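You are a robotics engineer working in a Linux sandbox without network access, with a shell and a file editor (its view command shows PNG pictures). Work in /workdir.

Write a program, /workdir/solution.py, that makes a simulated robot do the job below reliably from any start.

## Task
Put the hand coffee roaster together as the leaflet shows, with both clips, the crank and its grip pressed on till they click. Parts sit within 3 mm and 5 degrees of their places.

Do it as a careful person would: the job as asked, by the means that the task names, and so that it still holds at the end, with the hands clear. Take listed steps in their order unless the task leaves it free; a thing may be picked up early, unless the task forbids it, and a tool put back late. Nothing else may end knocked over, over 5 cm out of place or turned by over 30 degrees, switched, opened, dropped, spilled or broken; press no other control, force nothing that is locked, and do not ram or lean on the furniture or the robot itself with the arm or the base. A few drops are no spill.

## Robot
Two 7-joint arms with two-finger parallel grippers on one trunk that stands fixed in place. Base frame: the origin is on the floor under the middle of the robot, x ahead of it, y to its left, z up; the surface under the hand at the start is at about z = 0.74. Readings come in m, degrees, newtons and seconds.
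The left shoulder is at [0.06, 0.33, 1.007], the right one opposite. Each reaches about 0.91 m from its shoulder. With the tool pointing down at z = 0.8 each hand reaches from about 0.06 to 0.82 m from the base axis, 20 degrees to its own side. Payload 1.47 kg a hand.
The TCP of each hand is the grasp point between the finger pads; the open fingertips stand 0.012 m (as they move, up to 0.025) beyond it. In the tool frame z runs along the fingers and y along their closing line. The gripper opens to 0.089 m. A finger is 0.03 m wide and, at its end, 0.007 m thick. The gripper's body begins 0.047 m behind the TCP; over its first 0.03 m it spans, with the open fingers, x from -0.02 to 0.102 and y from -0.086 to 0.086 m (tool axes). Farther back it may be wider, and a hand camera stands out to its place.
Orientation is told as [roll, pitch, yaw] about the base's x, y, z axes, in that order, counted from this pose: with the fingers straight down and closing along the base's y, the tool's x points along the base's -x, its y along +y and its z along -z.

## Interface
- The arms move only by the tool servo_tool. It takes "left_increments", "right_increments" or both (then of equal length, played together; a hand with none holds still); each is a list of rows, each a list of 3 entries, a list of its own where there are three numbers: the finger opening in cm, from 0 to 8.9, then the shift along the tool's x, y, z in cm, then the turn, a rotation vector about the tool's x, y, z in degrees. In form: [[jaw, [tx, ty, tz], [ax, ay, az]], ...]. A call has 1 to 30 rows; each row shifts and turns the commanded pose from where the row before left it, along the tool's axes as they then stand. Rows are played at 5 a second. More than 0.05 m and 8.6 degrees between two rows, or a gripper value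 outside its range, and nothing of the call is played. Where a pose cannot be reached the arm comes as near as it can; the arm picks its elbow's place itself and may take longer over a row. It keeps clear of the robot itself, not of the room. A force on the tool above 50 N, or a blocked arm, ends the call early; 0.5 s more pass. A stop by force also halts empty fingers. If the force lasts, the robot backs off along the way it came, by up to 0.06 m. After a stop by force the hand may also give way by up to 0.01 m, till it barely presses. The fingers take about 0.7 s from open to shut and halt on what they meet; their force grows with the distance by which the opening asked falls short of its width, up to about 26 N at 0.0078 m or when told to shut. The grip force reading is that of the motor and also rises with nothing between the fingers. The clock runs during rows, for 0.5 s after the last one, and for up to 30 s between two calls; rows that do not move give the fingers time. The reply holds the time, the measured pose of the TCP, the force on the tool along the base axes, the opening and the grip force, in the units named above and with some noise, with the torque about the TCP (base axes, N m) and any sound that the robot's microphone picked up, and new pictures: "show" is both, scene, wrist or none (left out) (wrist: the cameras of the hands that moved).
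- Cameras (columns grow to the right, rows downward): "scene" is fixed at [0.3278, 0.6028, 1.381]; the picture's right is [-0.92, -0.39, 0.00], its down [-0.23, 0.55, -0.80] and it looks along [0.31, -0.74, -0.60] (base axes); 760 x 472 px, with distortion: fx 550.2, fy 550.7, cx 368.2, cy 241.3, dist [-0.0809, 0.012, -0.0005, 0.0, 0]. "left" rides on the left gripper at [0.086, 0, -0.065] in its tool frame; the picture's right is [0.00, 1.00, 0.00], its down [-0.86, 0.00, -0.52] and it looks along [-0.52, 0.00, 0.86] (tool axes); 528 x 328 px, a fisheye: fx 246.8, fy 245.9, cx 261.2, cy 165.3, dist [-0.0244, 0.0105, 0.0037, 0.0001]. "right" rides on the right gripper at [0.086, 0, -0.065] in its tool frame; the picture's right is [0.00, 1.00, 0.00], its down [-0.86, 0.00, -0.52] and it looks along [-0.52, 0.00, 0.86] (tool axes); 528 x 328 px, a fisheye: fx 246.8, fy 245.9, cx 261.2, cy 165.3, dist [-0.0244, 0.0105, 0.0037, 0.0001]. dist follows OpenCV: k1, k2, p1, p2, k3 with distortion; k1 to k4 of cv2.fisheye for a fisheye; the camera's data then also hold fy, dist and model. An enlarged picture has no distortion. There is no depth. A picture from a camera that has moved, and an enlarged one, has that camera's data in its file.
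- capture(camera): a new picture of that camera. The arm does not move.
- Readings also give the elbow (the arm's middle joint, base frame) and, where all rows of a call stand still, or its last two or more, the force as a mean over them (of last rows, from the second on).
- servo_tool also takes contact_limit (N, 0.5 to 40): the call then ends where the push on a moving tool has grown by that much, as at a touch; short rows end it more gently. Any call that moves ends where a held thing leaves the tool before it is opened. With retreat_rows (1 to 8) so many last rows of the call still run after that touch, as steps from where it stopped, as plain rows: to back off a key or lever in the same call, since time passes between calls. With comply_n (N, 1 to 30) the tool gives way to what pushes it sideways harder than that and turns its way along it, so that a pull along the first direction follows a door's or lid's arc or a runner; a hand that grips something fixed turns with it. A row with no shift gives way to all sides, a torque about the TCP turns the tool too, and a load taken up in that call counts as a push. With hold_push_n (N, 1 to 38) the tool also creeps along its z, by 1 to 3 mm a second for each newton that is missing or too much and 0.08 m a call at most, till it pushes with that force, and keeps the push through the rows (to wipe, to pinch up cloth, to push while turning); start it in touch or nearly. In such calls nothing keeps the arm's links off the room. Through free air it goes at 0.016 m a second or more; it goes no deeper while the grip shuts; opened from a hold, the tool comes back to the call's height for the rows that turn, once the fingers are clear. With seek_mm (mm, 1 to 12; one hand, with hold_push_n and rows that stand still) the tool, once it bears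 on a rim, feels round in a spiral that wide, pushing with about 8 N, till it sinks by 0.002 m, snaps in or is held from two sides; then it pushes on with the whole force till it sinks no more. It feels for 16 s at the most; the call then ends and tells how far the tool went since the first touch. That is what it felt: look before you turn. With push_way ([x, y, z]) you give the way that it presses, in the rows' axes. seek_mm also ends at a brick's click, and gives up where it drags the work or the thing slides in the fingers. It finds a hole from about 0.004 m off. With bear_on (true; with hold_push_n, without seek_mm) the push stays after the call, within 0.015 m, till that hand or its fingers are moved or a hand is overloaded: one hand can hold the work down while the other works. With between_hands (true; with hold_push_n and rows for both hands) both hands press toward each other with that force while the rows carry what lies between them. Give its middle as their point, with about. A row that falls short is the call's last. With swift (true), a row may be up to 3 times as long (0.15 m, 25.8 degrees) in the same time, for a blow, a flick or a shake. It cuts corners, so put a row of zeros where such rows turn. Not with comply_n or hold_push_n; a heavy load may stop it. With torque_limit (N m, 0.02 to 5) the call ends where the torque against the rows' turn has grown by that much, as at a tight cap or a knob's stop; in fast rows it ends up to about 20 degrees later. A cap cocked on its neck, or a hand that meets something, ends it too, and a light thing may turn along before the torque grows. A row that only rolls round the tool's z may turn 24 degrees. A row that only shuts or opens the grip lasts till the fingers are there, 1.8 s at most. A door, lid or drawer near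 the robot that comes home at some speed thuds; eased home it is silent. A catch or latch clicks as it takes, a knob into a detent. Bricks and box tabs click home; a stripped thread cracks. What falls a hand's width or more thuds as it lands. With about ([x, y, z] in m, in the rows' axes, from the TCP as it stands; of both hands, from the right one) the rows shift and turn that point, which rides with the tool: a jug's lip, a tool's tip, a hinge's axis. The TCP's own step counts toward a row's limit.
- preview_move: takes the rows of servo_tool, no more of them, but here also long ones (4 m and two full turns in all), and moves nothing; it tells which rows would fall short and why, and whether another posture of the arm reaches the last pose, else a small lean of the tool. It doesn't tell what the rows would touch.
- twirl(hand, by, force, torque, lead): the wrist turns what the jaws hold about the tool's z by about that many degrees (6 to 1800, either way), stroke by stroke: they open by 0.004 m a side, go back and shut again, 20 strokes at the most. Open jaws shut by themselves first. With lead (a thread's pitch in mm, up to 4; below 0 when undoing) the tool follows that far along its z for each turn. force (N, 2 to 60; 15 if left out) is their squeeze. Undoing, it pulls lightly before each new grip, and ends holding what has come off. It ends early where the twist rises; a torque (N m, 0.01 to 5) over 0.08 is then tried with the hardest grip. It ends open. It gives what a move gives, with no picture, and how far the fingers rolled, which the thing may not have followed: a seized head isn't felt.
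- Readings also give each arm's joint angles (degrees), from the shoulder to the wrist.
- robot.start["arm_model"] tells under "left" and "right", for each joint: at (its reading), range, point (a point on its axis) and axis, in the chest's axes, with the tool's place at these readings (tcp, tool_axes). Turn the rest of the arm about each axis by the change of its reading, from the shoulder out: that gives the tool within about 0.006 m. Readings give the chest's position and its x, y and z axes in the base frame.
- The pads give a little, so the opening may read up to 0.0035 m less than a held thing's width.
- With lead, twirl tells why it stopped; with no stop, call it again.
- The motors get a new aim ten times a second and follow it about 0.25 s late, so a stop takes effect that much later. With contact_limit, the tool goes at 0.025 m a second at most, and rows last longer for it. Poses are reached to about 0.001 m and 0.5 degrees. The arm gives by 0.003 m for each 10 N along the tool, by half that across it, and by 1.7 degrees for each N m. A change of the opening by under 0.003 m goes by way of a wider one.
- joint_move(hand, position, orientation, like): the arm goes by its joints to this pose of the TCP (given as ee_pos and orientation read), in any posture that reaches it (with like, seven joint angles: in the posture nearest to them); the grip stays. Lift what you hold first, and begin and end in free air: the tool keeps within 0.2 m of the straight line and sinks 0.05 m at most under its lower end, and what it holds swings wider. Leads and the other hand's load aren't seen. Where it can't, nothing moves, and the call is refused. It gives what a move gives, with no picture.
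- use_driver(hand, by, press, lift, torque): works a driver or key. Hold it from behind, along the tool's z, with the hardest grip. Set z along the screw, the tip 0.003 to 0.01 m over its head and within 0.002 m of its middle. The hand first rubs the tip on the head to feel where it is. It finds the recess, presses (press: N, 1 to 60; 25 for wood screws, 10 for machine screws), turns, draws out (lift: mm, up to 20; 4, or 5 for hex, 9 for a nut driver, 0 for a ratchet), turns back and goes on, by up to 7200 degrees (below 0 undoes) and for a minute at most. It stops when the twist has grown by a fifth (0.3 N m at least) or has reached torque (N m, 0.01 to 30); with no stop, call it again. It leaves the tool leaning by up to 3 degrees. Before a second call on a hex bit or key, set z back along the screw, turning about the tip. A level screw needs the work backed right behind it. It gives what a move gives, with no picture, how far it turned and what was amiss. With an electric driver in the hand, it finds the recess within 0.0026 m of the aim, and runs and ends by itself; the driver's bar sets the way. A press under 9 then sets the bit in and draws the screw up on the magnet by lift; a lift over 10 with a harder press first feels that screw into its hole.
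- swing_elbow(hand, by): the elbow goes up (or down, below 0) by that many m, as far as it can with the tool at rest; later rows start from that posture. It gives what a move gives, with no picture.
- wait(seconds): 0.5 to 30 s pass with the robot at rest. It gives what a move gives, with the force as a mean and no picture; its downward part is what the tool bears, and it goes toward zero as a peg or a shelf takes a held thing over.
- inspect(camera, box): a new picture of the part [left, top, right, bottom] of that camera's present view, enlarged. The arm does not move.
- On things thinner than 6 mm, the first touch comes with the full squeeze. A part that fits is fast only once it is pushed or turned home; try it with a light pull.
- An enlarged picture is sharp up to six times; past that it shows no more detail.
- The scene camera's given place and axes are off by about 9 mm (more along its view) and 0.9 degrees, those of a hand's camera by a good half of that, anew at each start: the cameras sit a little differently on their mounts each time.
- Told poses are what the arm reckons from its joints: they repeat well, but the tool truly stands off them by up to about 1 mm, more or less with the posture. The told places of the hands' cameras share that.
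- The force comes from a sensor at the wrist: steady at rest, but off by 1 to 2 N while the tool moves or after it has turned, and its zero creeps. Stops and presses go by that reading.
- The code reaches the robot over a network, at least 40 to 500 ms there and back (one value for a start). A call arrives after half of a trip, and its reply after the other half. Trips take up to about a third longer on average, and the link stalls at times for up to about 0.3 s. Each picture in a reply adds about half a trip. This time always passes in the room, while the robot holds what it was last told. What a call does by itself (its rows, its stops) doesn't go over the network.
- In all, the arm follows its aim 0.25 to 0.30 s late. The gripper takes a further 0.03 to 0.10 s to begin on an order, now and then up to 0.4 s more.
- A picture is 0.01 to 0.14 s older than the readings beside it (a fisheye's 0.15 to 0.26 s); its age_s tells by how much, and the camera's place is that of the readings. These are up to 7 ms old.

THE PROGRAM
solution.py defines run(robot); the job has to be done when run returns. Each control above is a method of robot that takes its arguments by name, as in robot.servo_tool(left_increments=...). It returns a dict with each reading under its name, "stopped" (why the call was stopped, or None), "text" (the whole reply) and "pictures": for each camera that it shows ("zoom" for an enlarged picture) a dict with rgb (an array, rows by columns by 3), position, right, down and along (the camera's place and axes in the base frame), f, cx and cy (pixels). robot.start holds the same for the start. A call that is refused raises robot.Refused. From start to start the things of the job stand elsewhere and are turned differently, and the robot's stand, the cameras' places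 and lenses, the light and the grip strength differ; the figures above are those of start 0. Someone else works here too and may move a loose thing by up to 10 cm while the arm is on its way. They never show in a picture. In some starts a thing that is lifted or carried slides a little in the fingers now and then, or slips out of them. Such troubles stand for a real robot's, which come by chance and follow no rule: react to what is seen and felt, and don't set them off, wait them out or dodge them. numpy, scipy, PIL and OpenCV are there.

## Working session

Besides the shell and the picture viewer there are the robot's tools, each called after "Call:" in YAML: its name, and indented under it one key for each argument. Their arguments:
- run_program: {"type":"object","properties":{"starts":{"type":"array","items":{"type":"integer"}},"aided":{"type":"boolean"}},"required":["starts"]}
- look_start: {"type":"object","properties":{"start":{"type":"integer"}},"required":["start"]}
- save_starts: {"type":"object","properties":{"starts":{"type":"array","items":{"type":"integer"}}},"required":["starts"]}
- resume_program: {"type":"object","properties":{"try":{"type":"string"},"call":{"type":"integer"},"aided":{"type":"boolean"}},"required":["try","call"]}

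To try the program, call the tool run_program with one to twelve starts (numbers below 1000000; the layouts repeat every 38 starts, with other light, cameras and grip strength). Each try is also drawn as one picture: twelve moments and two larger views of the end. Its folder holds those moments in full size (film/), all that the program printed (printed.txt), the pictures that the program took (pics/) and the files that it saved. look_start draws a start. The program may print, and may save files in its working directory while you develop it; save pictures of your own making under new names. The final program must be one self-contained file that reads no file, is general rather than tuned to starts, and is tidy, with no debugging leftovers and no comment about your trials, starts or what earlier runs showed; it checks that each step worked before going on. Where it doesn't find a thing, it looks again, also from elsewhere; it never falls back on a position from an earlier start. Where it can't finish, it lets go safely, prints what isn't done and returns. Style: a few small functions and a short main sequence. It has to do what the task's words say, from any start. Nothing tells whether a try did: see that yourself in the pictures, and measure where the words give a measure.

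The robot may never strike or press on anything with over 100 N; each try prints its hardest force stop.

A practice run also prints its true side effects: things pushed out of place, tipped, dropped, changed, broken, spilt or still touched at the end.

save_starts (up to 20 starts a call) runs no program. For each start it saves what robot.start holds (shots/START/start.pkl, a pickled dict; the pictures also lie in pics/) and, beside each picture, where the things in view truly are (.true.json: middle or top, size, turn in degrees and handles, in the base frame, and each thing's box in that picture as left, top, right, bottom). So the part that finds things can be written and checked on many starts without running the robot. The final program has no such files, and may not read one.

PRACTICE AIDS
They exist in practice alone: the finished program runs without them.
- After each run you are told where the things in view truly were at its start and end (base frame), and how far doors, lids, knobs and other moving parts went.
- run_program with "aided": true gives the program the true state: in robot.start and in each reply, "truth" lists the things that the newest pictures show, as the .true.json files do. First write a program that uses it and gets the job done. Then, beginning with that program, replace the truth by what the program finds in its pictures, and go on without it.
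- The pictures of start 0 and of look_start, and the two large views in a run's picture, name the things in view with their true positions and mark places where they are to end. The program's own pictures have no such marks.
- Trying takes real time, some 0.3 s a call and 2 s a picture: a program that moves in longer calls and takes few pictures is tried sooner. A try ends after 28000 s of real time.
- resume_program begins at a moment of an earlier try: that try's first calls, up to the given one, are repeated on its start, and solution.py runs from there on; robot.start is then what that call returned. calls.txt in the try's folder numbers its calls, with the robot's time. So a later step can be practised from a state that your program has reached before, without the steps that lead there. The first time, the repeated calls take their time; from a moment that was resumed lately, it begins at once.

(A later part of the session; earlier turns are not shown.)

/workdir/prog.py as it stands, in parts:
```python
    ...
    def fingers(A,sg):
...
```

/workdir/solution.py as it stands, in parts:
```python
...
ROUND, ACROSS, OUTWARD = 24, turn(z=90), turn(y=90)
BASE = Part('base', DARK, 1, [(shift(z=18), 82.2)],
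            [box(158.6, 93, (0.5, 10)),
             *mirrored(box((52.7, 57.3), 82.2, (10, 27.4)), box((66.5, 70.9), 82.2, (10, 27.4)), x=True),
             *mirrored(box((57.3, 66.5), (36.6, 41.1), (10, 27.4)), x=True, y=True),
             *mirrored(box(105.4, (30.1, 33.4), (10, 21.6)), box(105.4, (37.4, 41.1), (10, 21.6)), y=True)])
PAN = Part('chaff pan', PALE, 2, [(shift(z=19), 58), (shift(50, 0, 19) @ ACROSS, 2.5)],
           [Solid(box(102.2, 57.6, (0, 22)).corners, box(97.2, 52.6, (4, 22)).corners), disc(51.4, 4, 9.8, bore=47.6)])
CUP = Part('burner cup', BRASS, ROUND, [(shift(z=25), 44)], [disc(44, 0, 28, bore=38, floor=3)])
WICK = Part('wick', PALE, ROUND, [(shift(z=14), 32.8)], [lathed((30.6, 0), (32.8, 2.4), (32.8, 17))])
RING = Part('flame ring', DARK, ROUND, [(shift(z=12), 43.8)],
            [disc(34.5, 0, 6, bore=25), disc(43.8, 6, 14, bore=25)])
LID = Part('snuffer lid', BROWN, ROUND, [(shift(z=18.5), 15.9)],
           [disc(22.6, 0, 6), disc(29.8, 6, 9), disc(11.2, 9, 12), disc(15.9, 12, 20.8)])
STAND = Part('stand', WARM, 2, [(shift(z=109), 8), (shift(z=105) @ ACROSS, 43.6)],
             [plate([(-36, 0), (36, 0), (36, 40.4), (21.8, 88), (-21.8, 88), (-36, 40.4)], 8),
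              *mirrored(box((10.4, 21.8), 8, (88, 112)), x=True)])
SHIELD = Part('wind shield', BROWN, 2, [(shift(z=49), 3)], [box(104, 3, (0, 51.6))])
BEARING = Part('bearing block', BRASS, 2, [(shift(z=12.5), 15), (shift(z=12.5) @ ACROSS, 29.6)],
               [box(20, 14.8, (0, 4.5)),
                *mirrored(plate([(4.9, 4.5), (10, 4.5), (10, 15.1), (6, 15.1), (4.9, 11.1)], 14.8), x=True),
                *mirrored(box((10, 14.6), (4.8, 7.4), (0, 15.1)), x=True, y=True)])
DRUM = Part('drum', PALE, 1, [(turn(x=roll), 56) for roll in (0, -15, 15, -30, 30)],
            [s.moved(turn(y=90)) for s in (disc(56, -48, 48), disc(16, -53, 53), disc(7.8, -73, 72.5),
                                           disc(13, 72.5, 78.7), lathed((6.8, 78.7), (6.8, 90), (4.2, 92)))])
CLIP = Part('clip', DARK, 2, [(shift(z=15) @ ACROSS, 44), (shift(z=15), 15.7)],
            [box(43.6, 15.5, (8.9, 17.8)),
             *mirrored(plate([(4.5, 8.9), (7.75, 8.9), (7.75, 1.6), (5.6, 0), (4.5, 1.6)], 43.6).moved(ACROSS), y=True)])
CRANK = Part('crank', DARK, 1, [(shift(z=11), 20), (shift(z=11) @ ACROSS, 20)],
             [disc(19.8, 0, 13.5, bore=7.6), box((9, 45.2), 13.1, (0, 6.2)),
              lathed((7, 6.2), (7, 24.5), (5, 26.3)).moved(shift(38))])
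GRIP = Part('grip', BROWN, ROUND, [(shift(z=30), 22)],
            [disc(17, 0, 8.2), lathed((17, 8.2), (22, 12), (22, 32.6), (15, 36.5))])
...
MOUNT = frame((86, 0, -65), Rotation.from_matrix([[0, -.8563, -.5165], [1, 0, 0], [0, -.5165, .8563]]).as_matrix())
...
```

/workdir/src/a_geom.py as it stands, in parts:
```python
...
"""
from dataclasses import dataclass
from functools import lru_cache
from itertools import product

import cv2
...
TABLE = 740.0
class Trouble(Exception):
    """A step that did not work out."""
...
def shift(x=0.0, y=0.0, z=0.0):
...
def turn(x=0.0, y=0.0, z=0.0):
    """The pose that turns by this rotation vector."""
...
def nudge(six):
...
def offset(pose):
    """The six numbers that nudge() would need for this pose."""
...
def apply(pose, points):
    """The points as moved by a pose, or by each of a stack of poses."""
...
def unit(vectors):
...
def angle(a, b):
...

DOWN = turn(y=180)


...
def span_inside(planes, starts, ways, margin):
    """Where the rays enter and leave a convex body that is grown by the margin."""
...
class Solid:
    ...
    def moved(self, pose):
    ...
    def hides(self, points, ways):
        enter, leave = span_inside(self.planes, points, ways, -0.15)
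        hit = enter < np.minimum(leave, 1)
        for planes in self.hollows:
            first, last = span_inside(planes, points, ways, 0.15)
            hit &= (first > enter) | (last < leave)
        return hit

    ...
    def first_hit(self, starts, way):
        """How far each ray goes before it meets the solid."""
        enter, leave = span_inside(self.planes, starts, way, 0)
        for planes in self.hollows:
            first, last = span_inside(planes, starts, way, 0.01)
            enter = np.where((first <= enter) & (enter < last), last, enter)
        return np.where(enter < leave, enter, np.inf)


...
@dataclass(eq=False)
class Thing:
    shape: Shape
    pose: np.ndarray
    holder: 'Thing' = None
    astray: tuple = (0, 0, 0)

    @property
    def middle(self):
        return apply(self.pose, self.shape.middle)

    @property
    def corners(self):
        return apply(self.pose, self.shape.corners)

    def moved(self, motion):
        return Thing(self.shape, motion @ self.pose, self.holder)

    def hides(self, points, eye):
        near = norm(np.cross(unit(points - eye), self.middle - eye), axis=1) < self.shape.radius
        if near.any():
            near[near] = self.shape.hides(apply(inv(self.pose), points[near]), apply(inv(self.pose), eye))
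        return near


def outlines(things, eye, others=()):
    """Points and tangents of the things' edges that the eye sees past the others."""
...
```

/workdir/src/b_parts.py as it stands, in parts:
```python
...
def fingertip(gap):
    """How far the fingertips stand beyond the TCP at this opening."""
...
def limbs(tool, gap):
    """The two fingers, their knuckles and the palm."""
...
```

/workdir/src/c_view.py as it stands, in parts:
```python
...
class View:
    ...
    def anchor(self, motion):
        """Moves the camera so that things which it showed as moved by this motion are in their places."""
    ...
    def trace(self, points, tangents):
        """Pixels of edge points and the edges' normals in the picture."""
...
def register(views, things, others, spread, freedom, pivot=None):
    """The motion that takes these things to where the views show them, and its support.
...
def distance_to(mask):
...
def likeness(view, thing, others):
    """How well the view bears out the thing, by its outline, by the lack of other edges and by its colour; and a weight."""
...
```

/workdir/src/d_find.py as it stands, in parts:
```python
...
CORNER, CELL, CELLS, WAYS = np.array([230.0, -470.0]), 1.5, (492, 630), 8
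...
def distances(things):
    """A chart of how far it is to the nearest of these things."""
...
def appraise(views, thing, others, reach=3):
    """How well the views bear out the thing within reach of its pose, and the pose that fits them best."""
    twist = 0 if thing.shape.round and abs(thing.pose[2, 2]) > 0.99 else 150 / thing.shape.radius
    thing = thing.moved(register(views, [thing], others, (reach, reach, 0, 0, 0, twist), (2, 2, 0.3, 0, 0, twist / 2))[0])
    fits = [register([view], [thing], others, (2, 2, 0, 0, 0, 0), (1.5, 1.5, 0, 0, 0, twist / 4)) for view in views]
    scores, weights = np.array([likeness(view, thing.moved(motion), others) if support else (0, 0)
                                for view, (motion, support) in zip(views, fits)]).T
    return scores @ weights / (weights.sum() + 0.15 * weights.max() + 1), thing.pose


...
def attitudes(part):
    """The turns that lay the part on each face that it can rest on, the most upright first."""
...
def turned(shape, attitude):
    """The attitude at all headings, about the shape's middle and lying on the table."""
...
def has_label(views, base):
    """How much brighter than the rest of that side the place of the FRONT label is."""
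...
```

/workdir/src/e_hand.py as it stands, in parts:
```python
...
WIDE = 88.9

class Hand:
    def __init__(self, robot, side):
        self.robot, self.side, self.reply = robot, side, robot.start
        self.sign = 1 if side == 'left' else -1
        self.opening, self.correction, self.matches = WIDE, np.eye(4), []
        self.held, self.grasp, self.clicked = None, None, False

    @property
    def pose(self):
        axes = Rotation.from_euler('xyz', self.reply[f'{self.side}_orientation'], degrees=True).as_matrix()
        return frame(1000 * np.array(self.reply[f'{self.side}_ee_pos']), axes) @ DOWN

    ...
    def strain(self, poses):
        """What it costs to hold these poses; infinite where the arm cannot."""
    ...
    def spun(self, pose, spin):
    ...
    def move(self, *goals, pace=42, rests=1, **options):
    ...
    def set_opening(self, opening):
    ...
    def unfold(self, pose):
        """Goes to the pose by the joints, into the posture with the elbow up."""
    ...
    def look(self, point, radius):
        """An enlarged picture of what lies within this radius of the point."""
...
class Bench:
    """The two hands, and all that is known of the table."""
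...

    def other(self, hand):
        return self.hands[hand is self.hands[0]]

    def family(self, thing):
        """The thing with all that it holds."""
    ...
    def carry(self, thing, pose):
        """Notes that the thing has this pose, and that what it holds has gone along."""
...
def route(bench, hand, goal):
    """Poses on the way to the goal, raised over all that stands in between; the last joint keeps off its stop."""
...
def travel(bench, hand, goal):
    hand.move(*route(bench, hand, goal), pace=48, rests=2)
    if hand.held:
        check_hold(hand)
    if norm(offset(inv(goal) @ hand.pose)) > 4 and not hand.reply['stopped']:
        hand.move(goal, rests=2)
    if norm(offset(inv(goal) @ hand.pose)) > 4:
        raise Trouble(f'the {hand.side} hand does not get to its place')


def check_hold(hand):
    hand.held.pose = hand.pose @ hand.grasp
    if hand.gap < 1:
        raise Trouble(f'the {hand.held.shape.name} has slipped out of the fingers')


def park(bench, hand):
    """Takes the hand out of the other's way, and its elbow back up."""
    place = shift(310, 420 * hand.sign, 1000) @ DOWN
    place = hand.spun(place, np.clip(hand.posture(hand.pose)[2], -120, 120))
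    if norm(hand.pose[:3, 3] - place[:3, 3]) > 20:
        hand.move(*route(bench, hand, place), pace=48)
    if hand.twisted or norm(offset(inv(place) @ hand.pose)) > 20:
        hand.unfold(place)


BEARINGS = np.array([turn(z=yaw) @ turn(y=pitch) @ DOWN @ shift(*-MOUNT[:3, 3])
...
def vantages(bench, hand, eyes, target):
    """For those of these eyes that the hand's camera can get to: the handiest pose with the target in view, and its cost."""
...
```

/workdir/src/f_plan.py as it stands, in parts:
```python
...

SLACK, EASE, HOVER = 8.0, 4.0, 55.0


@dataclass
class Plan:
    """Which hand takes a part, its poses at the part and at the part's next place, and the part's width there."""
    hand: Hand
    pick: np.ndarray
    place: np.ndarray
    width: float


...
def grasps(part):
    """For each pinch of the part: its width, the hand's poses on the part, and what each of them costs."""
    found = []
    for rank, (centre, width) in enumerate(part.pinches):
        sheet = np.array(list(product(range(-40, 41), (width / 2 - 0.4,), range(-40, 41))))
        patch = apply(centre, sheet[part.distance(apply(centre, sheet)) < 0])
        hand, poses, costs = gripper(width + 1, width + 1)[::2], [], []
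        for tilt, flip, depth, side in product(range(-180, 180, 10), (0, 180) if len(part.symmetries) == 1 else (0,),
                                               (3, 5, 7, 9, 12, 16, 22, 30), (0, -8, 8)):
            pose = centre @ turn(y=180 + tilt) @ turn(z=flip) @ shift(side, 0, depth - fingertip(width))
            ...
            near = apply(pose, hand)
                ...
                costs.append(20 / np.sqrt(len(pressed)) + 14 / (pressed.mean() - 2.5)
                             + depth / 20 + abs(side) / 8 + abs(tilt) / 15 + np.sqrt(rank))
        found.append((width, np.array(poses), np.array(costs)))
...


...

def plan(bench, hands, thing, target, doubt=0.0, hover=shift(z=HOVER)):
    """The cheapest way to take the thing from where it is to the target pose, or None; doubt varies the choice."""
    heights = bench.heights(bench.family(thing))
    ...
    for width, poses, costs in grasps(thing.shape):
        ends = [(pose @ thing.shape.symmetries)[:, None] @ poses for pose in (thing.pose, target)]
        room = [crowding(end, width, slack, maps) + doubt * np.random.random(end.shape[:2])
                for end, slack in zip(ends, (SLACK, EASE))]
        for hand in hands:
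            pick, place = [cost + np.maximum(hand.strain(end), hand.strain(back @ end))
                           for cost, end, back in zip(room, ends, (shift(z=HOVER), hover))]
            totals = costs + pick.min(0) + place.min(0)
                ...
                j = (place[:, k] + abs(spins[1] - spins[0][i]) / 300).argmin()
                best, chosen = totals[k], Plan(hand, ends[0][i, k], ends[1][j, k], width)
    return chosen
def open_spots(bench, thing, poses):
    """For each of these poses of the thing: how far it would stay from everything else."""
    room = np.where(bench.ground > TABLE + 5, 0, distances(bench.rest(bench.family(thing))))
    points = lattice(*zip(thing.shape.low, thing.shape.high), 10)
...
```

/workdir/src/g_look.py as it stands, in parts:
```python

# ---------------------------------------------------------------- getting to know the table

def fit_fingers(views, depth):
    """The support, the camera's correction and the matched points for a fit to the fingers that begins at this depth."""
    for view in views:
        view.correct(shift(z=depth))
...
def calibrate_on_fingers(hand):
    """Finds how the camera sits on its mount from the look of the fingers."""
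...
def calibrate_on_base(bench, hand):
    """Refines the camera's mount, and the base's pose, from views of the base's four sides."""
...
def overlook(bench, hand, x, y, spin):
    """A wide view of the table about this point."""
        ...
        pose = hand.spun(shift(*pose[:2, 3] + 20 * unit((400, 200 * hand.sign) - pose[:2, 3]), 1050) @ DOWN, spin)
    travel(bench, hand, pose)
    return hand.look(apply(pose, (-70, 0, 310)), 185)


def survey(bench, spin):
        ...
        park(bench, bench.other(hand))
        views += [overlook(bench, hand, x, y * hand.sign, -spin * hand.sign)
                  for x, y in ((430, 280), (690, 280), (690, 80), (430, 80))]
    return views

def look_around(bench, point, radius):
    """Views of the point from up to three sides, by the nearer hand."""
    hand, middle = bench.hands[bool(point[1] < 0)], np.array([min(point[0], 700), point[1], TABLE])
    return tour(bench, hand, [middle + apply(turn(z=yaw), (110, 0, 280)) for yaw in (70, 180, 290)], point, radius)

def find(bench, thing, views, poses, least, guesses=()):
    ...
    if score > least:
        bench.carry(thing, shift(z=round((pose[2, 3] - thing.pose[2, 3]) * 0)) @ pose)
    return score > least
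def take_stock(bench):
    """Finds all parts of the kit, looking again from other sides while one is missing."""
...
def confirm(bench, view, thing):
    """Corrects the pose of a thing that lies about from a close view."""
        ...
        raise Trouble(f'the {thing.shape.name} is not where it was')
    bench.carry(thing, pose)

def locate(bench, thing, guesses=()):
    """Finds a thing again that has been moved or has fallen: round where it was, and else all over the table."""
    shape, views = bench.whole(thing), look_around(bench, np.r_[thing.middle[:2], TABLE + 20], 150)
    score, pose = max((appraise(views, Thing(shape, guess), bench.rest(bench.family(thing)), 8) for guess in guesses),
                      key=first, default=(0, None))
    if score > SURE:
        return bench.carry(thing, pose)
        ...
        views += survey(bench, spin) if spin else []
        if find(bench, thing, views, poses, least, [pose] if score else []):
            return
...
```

```bash
cd /workdir && cp -r src old/src_pre13 && python3 - <<'EOF'
import re
def sub(path, old, new, count=1):
    s = open(path).read()
    assert old in s, (path, old)
    open(path, 'w').write(s.replace(old, new, count))

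# a_geom
sub('src/a_geom.py', "from dataclasses import dataclass\nfrom functools import lru_cache\nfrom itertools import product\n",
    "from contextlib import suppress\nfrom dataclasses import dataclass\nfrom functools import lru_cache\nfrom itertools import product\nfrom operator import itemgetter\n")
sub('src/a_geom.py', "DOWN = turn(y=180)\n", "DOWN, first = turn(y=180), itemgetter(0)\n")
sub('src/a_geom.py', "first, last = span_inside(planes, points, ways, 0.15)\n            hit &= (first > enter) | (last < leave)",
    "opens, shuts = span_inside(planes, points, ways, 0.15)\n            hit &= (opens > enter) | (shuts < leave)")
sub('src/a_geom.py', "first, last = span_inside(planes, starts, way, 0.01)\n            enter = np.where((first <= enter) & (enter < last), last, enter)",
    "opens, shuts = span_inside(planes, starts, way, 0.01)\n            enter = np.where((opens <= enter) & (enter < shuts), shuts, enter)")
sub('src/a_geom.py', '''class Thing:
    shape: Shape
    pose: np.ndarray
    holder: 'Thing' = None
    astray: tuple = (0, 0, 0)
''', '''class Thing:
    """A shape at a pose. origin: where it was last picked up. astray: how far it sits from its place on the base."""
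    shape: Shape
    pose: np.ndarray
    holder: 'Thing' = None
    origin: np.ndarray = None
    astray: tuple = (0, 0, 0)
''')
# d_find
sub('src/d_find.py', '''    scores, weights = np.array([likeness(view, thing.moved(motion), others) if support else (0, 0)
                                for view, (motion, support) in zip(views, fits)]).T
    return scores @ weights / (weights.sum() + 0.15 * weights.max() + 1), thing.pose''',
'''    scores, weights = np.transpose([(0, 1), *[likeness(view, thing.moved(motion), others)
                                              for view, (motion, support) in zip(views, fits) if support]])
    return scores @ weights / (weights.sum() + 0.15 * weights.max()), thing.pose''')
# e_hand
sub('src/e_hand.py', "        self.held, self.grasp, self.clicked = None, None, False\n",
    "        self.held, self.width, self.taken, self.grasp, self.clicked = None, 0, None, None, False\n")
sub('src/e_hand.py', '''class Hand:
    def __init__''', '''class Hand:
    """An arm. taken: the held thing's pose in the hand when it was picked up. grasp: that pose as last seen."""

    def __init__''')
sub('src/e_hand.py', '''    @property
    def twisted(self):''', '''    @property
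    def force(self):
        return np.array(self.reply[f'{self.side}_ft_force'])

    @property
    def twisted(self):''')
sub('src/e_hand.py', '''    def other(self, hand):
        return self.hands[hand is self.hands[0]]
''', '''    @property
    def clicked(self):
        return any(hand.clicked for hand in self.hands)

    def other(self, hand):
        return self.hands[hand is self.hands[0]]

    def one(self, part):
        return next(thing for thing in self.things if thing.shape is part)
''')
sub('src/e_hand.py', '''    if hand.held:
        check_hold(hand)
    if norm(offset''', '''    check_hold(hand)
    if norm(offset''')
sub('src/e_hand.py', '''    hand.held.pose = hand.pose @ hand.grasp
    if hand.gap < 1:
        raise Trouble(f'the {hand.held.shape.name} has slipped out of the fingers')
''', '''    """Notes where the thing in the hand is, if there is one."""
    if thing := hand.held:
        thing.pose = hand.pose @ hand.grasp
        if hand.gap < 1:
            hand.held = None
            raise Trouble(f'the {thing.shape.name} has slipped out of the fingers')
''')
sub('src/e_hand.py', '''        hand.move(*route(bench, hand, place), pace=48)
    if hand.twisted or norm(offset(inv(place) @ hand.pose)) > 20:
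        hand.unfold(place)
''', '''        hand.move(*route(bench, hand, place), pace=48)
        check_hold(hand)
    if hand.twisted or norm(offset(inv(place) @ hand.pose)) > 20:
        hand.unfold(place)
''')
sub('src/e_hand.py', '''        travel(bench, hand, pose)
        views.append(hand.look(target, radius))
    return views''', '''        with suppress(Trouble):
            travel(bench, hand, pose)
            views.append(hand.look(target, radius))
    return views''')
# f_plan
sub('src/f_plan.py', '''SLACK, EASE, HOVER = 8.0, 4.0, 55.0


@dataclass
class Plan:
    """Which hand takes a part, its poses at the part and at the part's next place, and the part's width there."""
    hand: Hand
    pick: np.ndarray
    place: np.ndarray
    width: float
''', '''# By how much the fingers are wider than a part when they come and when they go, and how far they may spring open.
SLACK, EASE, SPRING = 8, 4, 18
UP = shift(z=55)


@dataclass
class Plan:
    """Which hand takes a part, the hand's pose there, the part's pose in the hand, and its width between the fingers."""
    hand: Hand
    pick: np.ndarray
    grasp: np.ndarray
    width: float
''')
sub('src/f_plan.py', "(3, 5, 7, 9, 12, 16, 22, 30)", "(-18, -12, -6, 0, 3, 5, 7, 9, 12, 16, 22)")
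sub('src/f_plan.py', "+ depth / 20 +", "+ abs(depth) / 20 +")
sub('src/f_plan.py', '''def plan(bench, hands, thing, target, doubt=0.0, hover=shift(z=HOVER)):
    """The cheapest way to take the thing from where it is to the target pose, or None; doubt varies the choice."""''',
'''def plan(bench, hands, thing, source, target, hover=UP, doubt=0):
    """The cheapest way to take the thing from one pose to another, or None; doubt varies the choice."""''')
sub('src/f_plan.py', "for pose in (thing.pose, target)]", "for pose in (source, target)]")
sub('src/f_plan.py', "zip(ends, (SLACK, EASE))]", "zip(ends, (SLACK, max(EASE, SPRING - width)))]")
sub('src/f_plan.py', "(shift(z=HOVER), hover))]", "(UP, hover))]")
sub('src/f_plan.py', "Plan(hand, ends[0][i, k], ends[1][j, k], width)", "Plan(hand, ends[0][i, k], inv(ends[1][j, k]) @ target, width)")
sub('src/f_plan.py', "room = np.where(bench.ground > TABLE + 5, 0, distances(bench.rest(bench.family(thing))))",
    "free = (bench.table & (bench.ground < TABLE + 5)).astype(np.uint8)\n    room = np.minimum(CELL * distance_to(1 - free), distances(bench.rest(bench.family(thing))))")
# g_look
sub('src/g_look.py', '''# ---------------------------------------------------------------- getting to know the table
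''', '''# ---------------------------------------------------------------- getting to know the table

SURE, FAINT = 0.52, 0.2

''')
sub('src/g_look.py', "bench.carry(thing, shift(z=round((pose[2, 3] - thing.pose[2, 3]) * 0)) @ pose)", "bench.carry(thing, pose)")
sub('src/g_look.py', '''        views += [overlook(bench, hand, x, y * hand.sign, -spin * hand.sign)
                  for x, y in ((430, 280), (690, 280), (690, 80), (430, 80))]
''', '''        for x, y in ((430, 280), (690, 280), (690, 80), (430, 80)):
            with suppress(Trouble):
                views.append(overlook(bench, hand, x, y * hand.sign, -spin * hand.sign))
''')
sub('src/g_look.py', '''    """Views of the point from up to three sides, by the nearer hand."""
    hand, middle = bench.hands[bool(point[1] < 0)], np.array([min(point[0], 700), point[1], TABLE])
''', '''    """Views of the point from up to three sides, by the nearer of the empty hands."""
    hand = max(bench.hands, key=lambda hand: (hand.held is None, hand.sign * point[1]))
    middle, hand.opening = np.array([min(point[0], 700), point[1], TABLE]), WIDE
''')
EOF
git -C /workdir status 2>/dev/null | head -1; rm src/g_steps.py
cat > src/h_steps.py <<'EOF'


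# ---------------------------------------------------------------- handling

def close_on(hand, pose, width):
    """Comes down to the pose and shuts the fingers on what is this wide."""
    hand.move(shift(z=22) @ pose, pace=25, rests=0)
    if not hand.move(pose, pace=5, contact_limit=5):
        raise Trouble('the fingers met something on the way down')
    hand.move(pose)
    hand.width = width
    hand.set_opening(0)
    if not max(width - 4, 1) < hand.gap < width + 2.5:
        raise Trouble(f'the fingers hold {hand.gap:.0f} mm instead of {width:.0f} mm')


def let_go(hand, back=UP):
    hand.held = None
    hand.set_opening(max(hand.width, hand.gap) + EASE)
    hand.move(back @ hand.pose, pace=20, rests=2)


def pick_up(bench, thing, chosen):
    hand = chosen.hand
    park(bench, bench.other(hand))
    if hand.twisted:
        park(bench, hand)
    thing.pose, hand.opening = chosen.pick @ chosen.grasp, min(chosen.width + SLACK, WIDE)
    travel(bench, hand, UP @ chosen.pick)
    confirm(bench, hand.look(thing.middle, thing.shape.radius + 15), thing)
    close_on(hand, thing.pose @ inv(chosen.grasp), chosen.width)
    missed = offset(inv(hand.pose) @ thing.pose @ inv(chosen.grasp))
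    hand.held, hand.taken = thing, shift(missed[0], 0, missed[2]) @ chosen.grasp
    hand.grasp, thing.holder, thing.origin = hand.taken, None, hand.pose @ hand.taken
    hand.move(UP @ hand.pose, pace=14, rests=0)
    check_hold(hand)
    return hand


def set_down(bench, hand, spot):
    """Lowers the held thing onto this pose till it touches, and lets go."""
    thing, place = hand.held, spot @ inv(hand.grasp)
    park(bench, bench.other(hand))
    travel(bench, hand, UP @ place)
    hand.move(shift(z=20) @ place, pace=15, rests=2, contact_limit=6)
    hand.move(shift(z=-4) @ place, pace=2.5, contact_limit=4)
    check_hold(hand)
    thing.pose = spot
    let_go(hand)


def relay(bench, thing, onward):
    """Sets the thing down in the open, as upright as it can be, and if possible so that there is a way onward."""
    zones = [np.array([shift(x, side * y) for x, y in product(range(360, 621, 20), range(0, 261, 20))]) for side in (-1, 1)]
    for attitude in attitudes(thing.shape):
        options = []
        for zone, yaw in product(zones, range(0, 360, 45)):
            spots = zone @ turn(z=yaw) @ turned(thing.shape, attitude)[0]
            room = open_spots(bench, thing, spots)
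            spot = spots[np.argmax(np.minimum(room, 60) - norm(zone[:, :2, 3] - (470, 0), axis=1) / 8)]
            if room.max() > 15 and (chosen := plan(bench, bench.hands, thing, thing.pose, spot)):
                options.append((spot, chosen))
        if options:
            spot, chosen = next((option for option in options if onward(option[0])), options[np.random.randint(len(options))])
            return set_down(bench, pick_up(bench, thing, chosen), spot)
    raise Trouble(f'the fingers do not get at the {thing.shape.name}')


def free_hands(bench, keep=False):
    """Opens the fingers; what they carry is first put back where it came from, unless it is to be kept."""
    for hand in sorted(bench.hands, key=lambda hand: hand.held is not None):
        with suppress(Trouble):
            check_hold(hand)
            if hand.held and not keep:
                set_down(bench, hand, hand.held.origin)
        if hand.opening == 0 and not hand.held:
            let_go(hand)


def set_up_base(bench, attempt):
    """Calibrates both cameras, and sets the base down with its crank end towards the right hand."""
    base = bench.base
    if attempt:
        free_hands(bench)
        locate(bench, base)
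    near, far = sorted(bench.hands, key=lambda hand: -hand.sign * base.middle[1])
    views = calibrate_on_base(bench, near)
    base.pose = max((base.pose, base.pose @ turn(z=180)), key=lambda pose: has_label(views, pose))
    spots = np.array([base.pose, *[shift(x, y, TABLE) @ turn(z=yaw) for x, y, yaw in
                                   product(range(420, 561, 10), range(-100, 101, 10), (-90, -100, -110))]])
    astray = norm((spots[:, :2, 3] - (470, 0)) / 90, axis=1) + angle(spots[:, :3, 0], np.array([-0.17, -0.98, 0])) / 25
    costs = astray ** 2 + 100 / (open_spots(bench, base, spots) + 1)
    if costs[0] > costs.min() + 3:
        chosen = plan(bench, bench.hands, base, base.pose, spots[costs.argmin()], doubt=attempt)
        if chosen is None:
            raise Trouble('no way to turn the base')
        set_down(bench, pick_up(bench, base, chosen), spots[costs.argmin()])
    calibrate_on_base(bench, far)


# ---------------------------------------------------------------- the leaflet's steps

@dataclass
class Step:
    """A part, its seat on the base, the kind of part that takes it, how deep it goes in and what play it has there.

    A part with a drop is let go that far above its seat; one that clicks has to be pressed home.
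    """
    part: Part
    seat: np.ndarray
    taker: Part
    entry: float
    play: float
    drop: float = 0
    clicks: bool = False

    @property
    def sideways(self):
        return self.seat[2, 2] < 0.5

    @property
    def leeway(self):
        """How far short of its seat the part may stop and yet be in."""
        return self.entry - 3 if self.clicks else 2.5


LEAFLET = [Step(PAN, shift(z=10), BASE, 18, 1.4),
           Step(CUP, shift(z=14), PAN, 6, 1.8),
           Step(WICK, shift(z=17), CUP, 8, 2.5, drop=17),
           Step(RING, shift(z=36), CUP, 6, 1.7),
           Step(LID, shift(z=44), RING, 6, 1.2),
           *[Step(STAND, shift(x, 0, 10) @ ACROSS, BASE, 18, 0.5) for x in (-62, 62)],
           *[Step(SHIELD, shift(0, y, 10), BASE, 18, 0.5) for y in (35.4, -35.4)],
           *[Step(BEARING, shift(x, 0, 98) @ ACROSS, STAND, 24, 0.4) for x in (-62, 62)],
           Step(DRUM, shift(z=106.6), BEARING, 19, 0.9),
           *[Step(CLIP, shift(x, 0, 113.1) @ ACROSS, STAND, 8.5, 0.5, clicks=True) for x in (-62, 62)],
           Step(CRANK, shift(78.7, 0, 106.6) @ OUTWARD, DRUM, 13.3, 0.4, clicks=True),
           Step(GRIP, shift(85, 0, 68.6) @ OUTWARD, CRANK, 20, 0.4, clicks=True)]


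def takers(bench, step):
    """The parts of the roaster that take this step's part."""
    seat = (bench.base.pose @ step.seat)[None, :3, 3]
    return [thing for thing in bench.family(bench.base)
            if thing.shape is step.taker and thing.shape.distance(apply(inv(thing.pose), seat)) < 60]


def seat_of(bench, step):
    """The seat's pose, given where its takers stand; play that the fit can spare goes to making up for them."""
    astray = np.mean([thing.astray for thing in takers(bench, step)], axis=0)
    return bench.base.pose @ shift(*unit(astray) * max(norm(astray) - max(step.play - 1, 0), 0)) @ step.seat


def backing(bench, step, distance):
    """The motion out of the seat by this distance."""
    return shift(*distance * (bench.base.pose @ step.seat)[:3, 2])


def take(bench, step, thing, attempt):
    """Picks the thing up so that it can go into its seat, first setting it down otherwise if need be."""
    hands, target = bench.hands[1:] if step.sideways else bench.hands, seat_of(bench, step) @ shift(z=step.drop)

    def onward(source):
        return plan(bench, hands, thing, source, target, backing(bench, step, step.entry + 25), attempt)

    for _ in range(4):
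        if chosen := onward(thing.pose):
            return pick_up(bench, thing, chosen)
        relay(bench, thing, onward)
    raise Trouble(f'no way to take the {step.part.name} to its seat')


def looseness(things, point, eyes, others):
    """How loosely views from these eyes would fix where this point of the things is."""
    rows = []
    for eye in eyes:
        points, tangents = outlines(things, eye, others)
        normals = unit(np.cross(tangents, points - eye))
        rows += list(np.c_[normals, np.cross(points - point, normals) / 60])
    rows = np.reshape(rows, (-1, 6))
    return np.sqrt(np.trace(inv(rows.T @ rows * things[0].shape.spacing + np.eye(6))[:3, :3]))


def watch(bench, hand, step, attempt):
    """Sends the idle hand to where its camera adds most to that of the busy one."""
    idle, point, own = bench.other(hand), hand.held.middle, (hand.pose @ MOUNT)[:3, 3]
    others = [*bench.things, *limbs(hand.pose, hand.gap)]
    ends = ([hand.held], hand.held.pose[:3, 3]), (takers(bench, step), seat_of(bench, step)[:3, 3])

    def cost(post):
        eye = (post[0] @ MOUNT)[:3, 3]
        doubt = sum(looseness(things, tip, (own, eye), others) for things, tip in ends)
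        return doubt + 0.2 / norm(np.cross(unit(eye - point), unit(own - point))) + post[1] / 100 + norm(eye - point) / 1500

    eyes = [point + apply(turn(z=yaw * idle.sign) @ turn(y=-pitch), (distance, 0, 0))
            for yaw, pitch, distance in product(range(30, 151, 15), (24, 38, 55), (330, 420))]
    posts = sorted(vantages(bench, idle, eyes, point), key=cost)
    if not posts:
        raise Trouble('the other hand finds no place to watch from')
    idle.opening = WIDE
    travel(bench, idle, posts[2 * attempt % len(posts)][0])


def tie(bench, views, others, *groups):
    """Corrects the roaster's pose by the first of these groups of its parts, and ties the views to each in turn."""
    motion, support = register(views, groups[0], others, (4, 4, 0, 0, 0, 1.5), (1, 1, 0, 0, 0, 0.3))
    if support < 0.3:
        raise Trouble('the roaster is not where it was')
    bench.carry(bench.base, motion @ bench.base.pose)
    for view, things in product(views, groups):
        view.anchor(register([view], things, others, (1.5, 1.5, 0, 0, 0, 0), (0.7, 0.7, 0.3, 0, 0, 0))[0])


def look_at_seat(bench, hand, step, point):
    """Views of the point by both hands, tied to the parts that take this step's part; and what may hide things."""
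    views = [hand.look(point, 85), bench.other(hand).look(point, 105)]
    others = [*bench.things, *views[0].limbs]
    tie(bench, views, others, bench.family(bench.base), takers(bench, step))
    return views, others


def align(bench, hand, step):
    """The pose of the hand at which the held part would be in its seat, as both cameras see the two."""
    hand.grasp, thing = hand.taken, hand.held
    check_hold(hand)
    views, others = look_at_seat(bench, hand, step, (thing.middle + seat_of(bench, step)[:3, 3]) / 2)
    tool = views[0].drift @ hand.pose
    motion, support = register(views, [thing.moved(views[0].drift)], others, (7, 0, 7, 0, 10, 0), (1, 1, 1, 0.4, 1, 0.4),
                               pivot=hand.pose @ shift(z=fingertip(hand.gap) - 6))
    if support < 0.3:
        raise Trouble(f'the {step.part.name} is not in the fingers as it was')
    slide = inv(tool) @ motion @ tool
    hand.grasp = nudge(offset(slide) * (1, 0, 1, 0, 1, 0)) @ hand.taken
    return inv(views[0].drift) @ seat_of(bench, step) @ shift(z=step.drop) @ inv(slide @ hand.taken)


def insert(bench, hand, step):
    """Brings the held part into its seat; where it catches, backs out, looks again and tries a little aside.

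    Gives how far the part stays short of its seat.
    """
    goal, mouth = align(bench, hand, step), backing(bench, step, step.entry + 4)
    axes = seat_of(bench, step)[:3, :3]
    hand.move(mouth @ goal, pace=5, rests=2, contact_limit=6)
    for tries in range(8):
        aside = apply(turn(z=137.5 * tries), (0.8 * step.play * np.sqrt(tries), 0, 0))
        goal = shift(*axes @ aside) @ align(bench, hand, step)
        hand.move(mouth @ goal)
        hand.move(mouth @ goal, backing(bench, step, 0 if step.drop else -2.5) @ goal, pace=2.5, contact_limit=3.5)
        check_hold(hand)
        short = (hand.pose - goal)[:3, 3] @ axes[:, 2]
        if short < step.leeway or hand.clicked:
            return short
        hand.move(mouth @ goal, pace=5, rests=2)
    raise Trouble(f'the {step.part.name} stops {short:.0f} mm short of its seat')


def hold_drum(bench, hand):
    """Takes hold of the drum from above, with the camera away from the crank."""
    pose = bench.one(DRUM).pose @ shift(-20, 0, fingertip(56) - 12) @ DOWN
    park(bench, hand)
    hand.opening = 56 + SLACK
    travel(bench, hand, UP @ pose)
    close_on(hand, pose, 56)


def press(bench, hand, step, reach):
    """Pushes on in short steps till the part clicks, then eases off; against a push from the side the drum is held."""
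    if step.sideways:
        hold_drum(bench, bench.other(hand))
    start, rest, out, sent = hand.pose, hand.force, seat_of(bench, step)[:3, 2], 0
    while not hand.clicked and sent < reach and (hand.force - rest) @ out < 32:
        hand.move(backing(bench, step, -1.2) @ hand.pose)
        sent += 1.2
    hand.move(backing(bench, step, sent + (hand.pose - start)[:3, 3] @ out) @ hand.pose)
    if step.sideways:
        let_go(bench.other(hand))


def note_if_seated(bench, step, thing):
    """Counts the thing as a part of the roaster if it has clicked or its pose is that of its seat."""
    seat = seat_of(bench, step)
    x, y, z = (0, 0, 0) if bench.clicked else (thing.middle - apply(seat, thing.shape.middle)) @ seat[:3, :3]
    if bench.clicked or np.hypot(x, y) < 3.5 and abs(z) < step.leeway and angle(thing.pose[:3, 2], seat[:3, 2]) < 6:
        thing.holder, thing.pose = bench.base, shift(*seat[:2, :2] @ (x, y)) @ seat
        thing.astray = (inv(bench.base.pose) @ thing.pose - step.seat)[:3, 3]


def check_seated(bench, hand, step, thing):
    if not bench.clicked:
        views, others = look_at_seat(bench, hand, step, thing.middle)
        seated = Thing(step.part, seat_of(bench, step))
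        motion, support = register(views, [seated], set(others) - {thing}, (2, 2, 3, 0, 0, 0), (1, 1, 1, 0.5, 0.5, 0.5))
        if support < 0.28:
            raise Trouble(f'the {step.part.name} is not seen in its seat')
        thing.pose = motion @ seated.pose
    note_if_seated(bench, step, thing)
    if thing.holder is None:
        raise Trouble(f'the {step.part.name} does not sit well')


def mount(bench, hand, step, attempt):
    """Puts the held part into its seat."""
    thing, place = hand.held, seat_of(bench, step) @ shift(z=step.drop) @ inv(hand.grasp)
    park(bench, bench.other(hand))
    travel(bench, hand, backing(bench, step, step.entry + (55 if step.sideways else 25)) @ place)
    hand.move(backing(bench, step, step.entry + 25) @ place, rests=2)
    check_hold(hand)
    watch(bench, hand, step, attempt)
    short = insert(bench, hand, step)
    try:
        if step.clicks and not hand.clicked:
            press(bench, hand, step, short + 12)
    finally:
        let_go(hand, backing(bench, step, 55))
    check_seated(bench, hand, step, thing)


def tap(bench, step, thing):
    """Presses a part that is in its seat home with shut fingers."""
    top = thing.pose @ shift(z=thing.shape.high[2] - thing.shape.distance(np.array([(6, 0, thing.shape.high[2])]))[0])
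    poses = [top @ turn(z=yaw) @ turn(y=180 + tilt) @ shift(13 * np.sign(tilt), 0, -fingertip(0))
             for yaw, tilt in product((0, 180), (0, -30, 30) if step.sideways else (0,))]
    hand, pose = min(product(bench.hands[1:] if step.sideways else bench.hands, poses),
                     key=lambda option: option[0].strain(option[1]) + 100 * option[1][2, 2])
    park(bench, bench.other(hand))
    hand.opening = 0
    travel(bench, hand, backing(bench, step, 55) @ pose)
    hand.move(backing(bench, step, 14) @ pose, pace=15)
    hand.move(backing(bench, step, -4) @ pose, pace=2, contact_limit=3)
    press(bench, hand, step, 16)
    hand.move(backing(bench, step, 55) @ pose, pace=20)
    if not hand.clicked:
        raise Trouble(f'the {step.part.name} does not click')


def centre_drum(bench):
    """Sets the stands upright again where a push from the side has left them leaning."""
    drum, hand = bench.one(DRUM), bench.hands[0]
    for _ in range(4):
        views = look_around(bench, bench.base.middle + (0, 0, 50), 135)
        tie(bench, views, bench.things, [bench.base])
        drum.pose, drum.astray = bench.base.pose @ shift(z=106.6), (0, 0, 0)
        motion, _ = register(views, [drum], bench.things, (7, 0, 0, 0, 0, 0), (2, 0.5, 0.5, 0, 0, 0), drum.pose)
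        lean = (inv(drum.pose) @ motion @ drum.pose)[0, 3]
        if abs(lean) < 1.3:
            return
        park(bench, bench.other(hand))
        hold_drum(bench, hand)
        hand.move(shift(*-lean * drum.pose[:3, 0]) @ hand.pose, pace=1, rests=2, contact_limit=8)
        let_go(hand)
    print(f'the drum may stay {abs(lean):.0f} mm off the middle')


def review(bench, step, thing, afresh):
    """After a trouble: finds out where the roaster and the thing are now."""
    free_hands(bench, keep=not afresh)
    locate(bench, bench.base)
    if thing.holder is bench.base and afresh and not (step.sideways or bench.clicked):
        thing.holder = None
    elif thing.holder not in (None, bench.base):
        locate(bench, thing.holder)
    elif thing.holder is None and not any(hand.held for hand in bench.hands):
        if not bench.clicked:
            seat = seat_of(bench, step)
            locate(bench, thing, [seat] if norm((thing.middle - seat[:3, 3])[:2]) < 60 else [])
        note_if_seated(bench, step, thing)


def fit_part(bench, step, thing, attempt):
    if attempt:
        review(bench, step, thing, afresh=attempt % 2 == 0)
    if thing.holder is not bench.base:
        hand = next((hand for hand in bench.hands if hand.held), None) or take(bench, step, thing, attempt)
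        mount(bench, hand, step, attempt)
    if step.clicks and not bench.clicked:
        tap(bench, step, thing)
    if step.sideways:
        centre_drum(bench)


def persist(action, *arguments):
    """Tries the action till it works; it is told how often it has failed."""
    for attempt in range(7):
        with suppress(Trouble):
            return action(*arguments, attempt)
    action(*arguments, 7)


def do_step(bench, step):
    thing = min((thing for thing in bench.things if thing.shape is step.part and thing.holder is not bench.base),
                key=lambda thing: thing.middle[0])
    for hand in bench.hands:
        hand.clicked = False
    persist(fit_part, bench, step, thing)


def run(robot):
    bench, undone = Bench(robot), list(LEAFLET)
    try:
        for hand in bench.hands:
            hand.unfold(hand.spun(shift(310, 420 * hand.sign, 1000) @ DOWN, -120 * hand.sign))
            calibrate_on_fingers(hand)
        take_stock(bench)
        persist(set_up_base, bench)
        while undone:
            do_step(bench, undone[0])
            undone.pop(0)
    except Trouble as trouble:
        print(f'Stopped, as {trouble}. Not fitted:', ', '.join(step.part.name for step in undone))
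    with suppress(Trouble):
        free_hands(bench)
        for hand in bench.hands:
            park(bench, hand)
EOF
python3 - <<'EOF'
def sub(path, old, new, count=1):
    s = open(path).read()
    assert old in s, (path, old)
    open(path, 'w').write(s.replace(old, new, count))
sub('/workdir/src/g_look.py', '''    score, pose = max((appraise(views, Thing(shape, guess), bench.rest(bench.family(thing)), 8) for guess in guesses),
                      key=first, default=(0, None))
''', '''    guesses = [guess for guess in (thing.pose, thing.origin, *guesses) if guess is not None]
    score, pose = max((appraise(views, Thing(shape, guess), bench.rest(bench.family(thing)), 8) for guess in guesses), key=first)
''')
sub('/workdir/src/g_look.py', "least, [pose] if score else []):", "least, [pose]):")
EOF
cat t42.py; cat dev2.py | head -70
```

```text
from t35 import *
def whole(P): return P.laden(*[(h,tuple(offset(p))) for h,p in P.load])
if __name__=='__main__':
  rows=[]
  for s in map(int,sys.argv[2:]):
    r=RUN[s];V=survey_views(r);T=known(r,s)
    table=surroundings(V,[])[1];oth=[];out=[]
    for P in (BASE,RACK,CRADLE,PAN,CUP,LID,WICK,GRIP,BEARING,RING,CRANK,CLIP):
        true=[t for t in T if t.shape is P];W=whole(P)
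        allowed=(distances(oth)>6)&table
        S=sightings(V,W,turned(W,np.eye(4),len(P.symmetries)),oth,allowed)
        S=S[:2 if P.radius>50 else 8]
        if P.load: S+=[g@shift(*W.middle)@turn(z=180)@shift(*-W.middle) for g in S[:1]]
        C=[]
        for k,g in enumerate(S):
            sc,pose=appraise(V,Thing(W,g),oth);mid=Thing(P,pose).middle
            C.append(dict(s=s,part=P.name,k=k,sc=sc,pose=pose,ok=min([norm(mid-u.middle) for u in true] or [99])<9))
        rows+=C;C.sort(key=lambda c:-c['sc']);keep=[]
        for c in C:
            if all(norm(c['pose'][:2,3]-d['pose'][:2,3])>18 for d in keep) or P.load: keep.append(c)
        n=KIT.count(P)
        oth+=[Thing(W,c['pose']) for c in keep[:n]]
        out.append(P.name[:5]+' '+','.join(('' if c['ok'] else 'x')+'%d'%(100*c['sc'])+('#%d'%c['k'] if c['ok'] and c['k']>3 else '') for c in keep[:n+1]))
    print(s,'|'.join(out),flush=True)
    pickle.dump(rows,open(sys.argv[1],'wb'))
import pickle,glob,time,json,os
for f in sorted(glob.glob('/workdir/src/[a-h]_*.py')): exec(compile(open(f).read(),f,'exec'))
from mont import mont
np.set_printoptions(precision=2,suppress=True,linewidth=170)
def draw(view,things,others=(),s=1,gamma=.7,color=(0,0,255),im=None):
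    if im is None: im=cv2.resize((255*(view.picture['rgb'][...,::-1]/255.)**gamma).astype(np.uint8),None,fx=s,fy=s,interpolation=cv2.INTER_CUBIC)
    if things:
        p,t=view.edges(things,others)
        for u in (view.pixels(p)+.5)*s-.5: cv2.circle(im,tuple(int(round(a*16)) for a in u),10,color,-1,cv2.LINE_AA,4)
    return im
NAMES={'base':BASE,'pan':PAN,'cup':CUP,'wick':WICK,'flame':RING,'lid':LID,'stand':STAND,'shield':SHIELD,'bearing':BEARING,'steel drum':DRUM,'keeper clip':CLIP,'roaster crank':CRANK}
def as_thing(t):
    k=[k for k in NAMES if k in t['name']]
    if not k or 'mill' in t['name']: return None
    p=NAMES[k[0]];c=1000*np.array(t['centre']);return Thing(p,shift(c[0],c[1],740+{STAND:6,SHIELD:6,DRUM:33}.get(p,0))@turn(z=t['yaw']+90*(p is DRUM))@shift(-p.middle[0]))
def truth(s):
    out={}
    for f in glob.glob(f'/workdir/shots/{s}/pics/*.true.json'):
        for t in json.load(open(f))['things']:
            if as_thing(t): out[(t['name'],tuple(t['centre']))]=as_thing(t)
    return list(out.values())
def tiles(j,s):
    g,C=pickle.load(open('/workdir/fing2.pkl','rb'));L=pickle.load(open(f'/workdir/runs/007_start{s}/log.pkl','rb'))
    return [View(l['pic'],1000*l['gap'],nudge(C[2*j+(l['side']=='right')])) for l in L if l['name']=='tile']
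PARTS={p.name:p for p in (*KIT,STAND,SHIELD,DRUM)}
def load_views(run):
    out=[];f=open(f'/workdir/runs/{run}/views.pkl','rb')
    while True:
        try: d=pickle.load(f)
        except EOFError: return out
        pic=dict(d['pic']);pic['rgb']=cv2.imdecode(pic['rgb'],1)
        v=View(pic,d['gap'],d['correction']);v.run=run;v.n,v.who,v.side,v.gap,v.grasp=d['n'],d['who'],d['side'],d['gap'],d['grasp']
        v.things=[Thing(PARTS[n],p) for n,p,_ in d['things']]
        for t,(_,_,h) in zip(v.things,d['things']): t.holder=None if h is None else v.things[h]
        v.held=None if d['held'] is None else v.things[d['held']]
        out.append(v)
def load_state(run,k=0):
    return pickle.load(open(sorted(glob.glob(f'/workdir/runs/{run}/state*.pkl'))[k],'rb'))
def grid(ims,n=3,path='/workdir/v/a.png'):
    ims=list(ims);ims+=[np.zeros_like(ims[0])]*(-len(ims)%n)
    cv2.imwrite(path,np.vstack([np.hstack(ims[k:k+n]) for k in range(0,len(ims),n)]))
```

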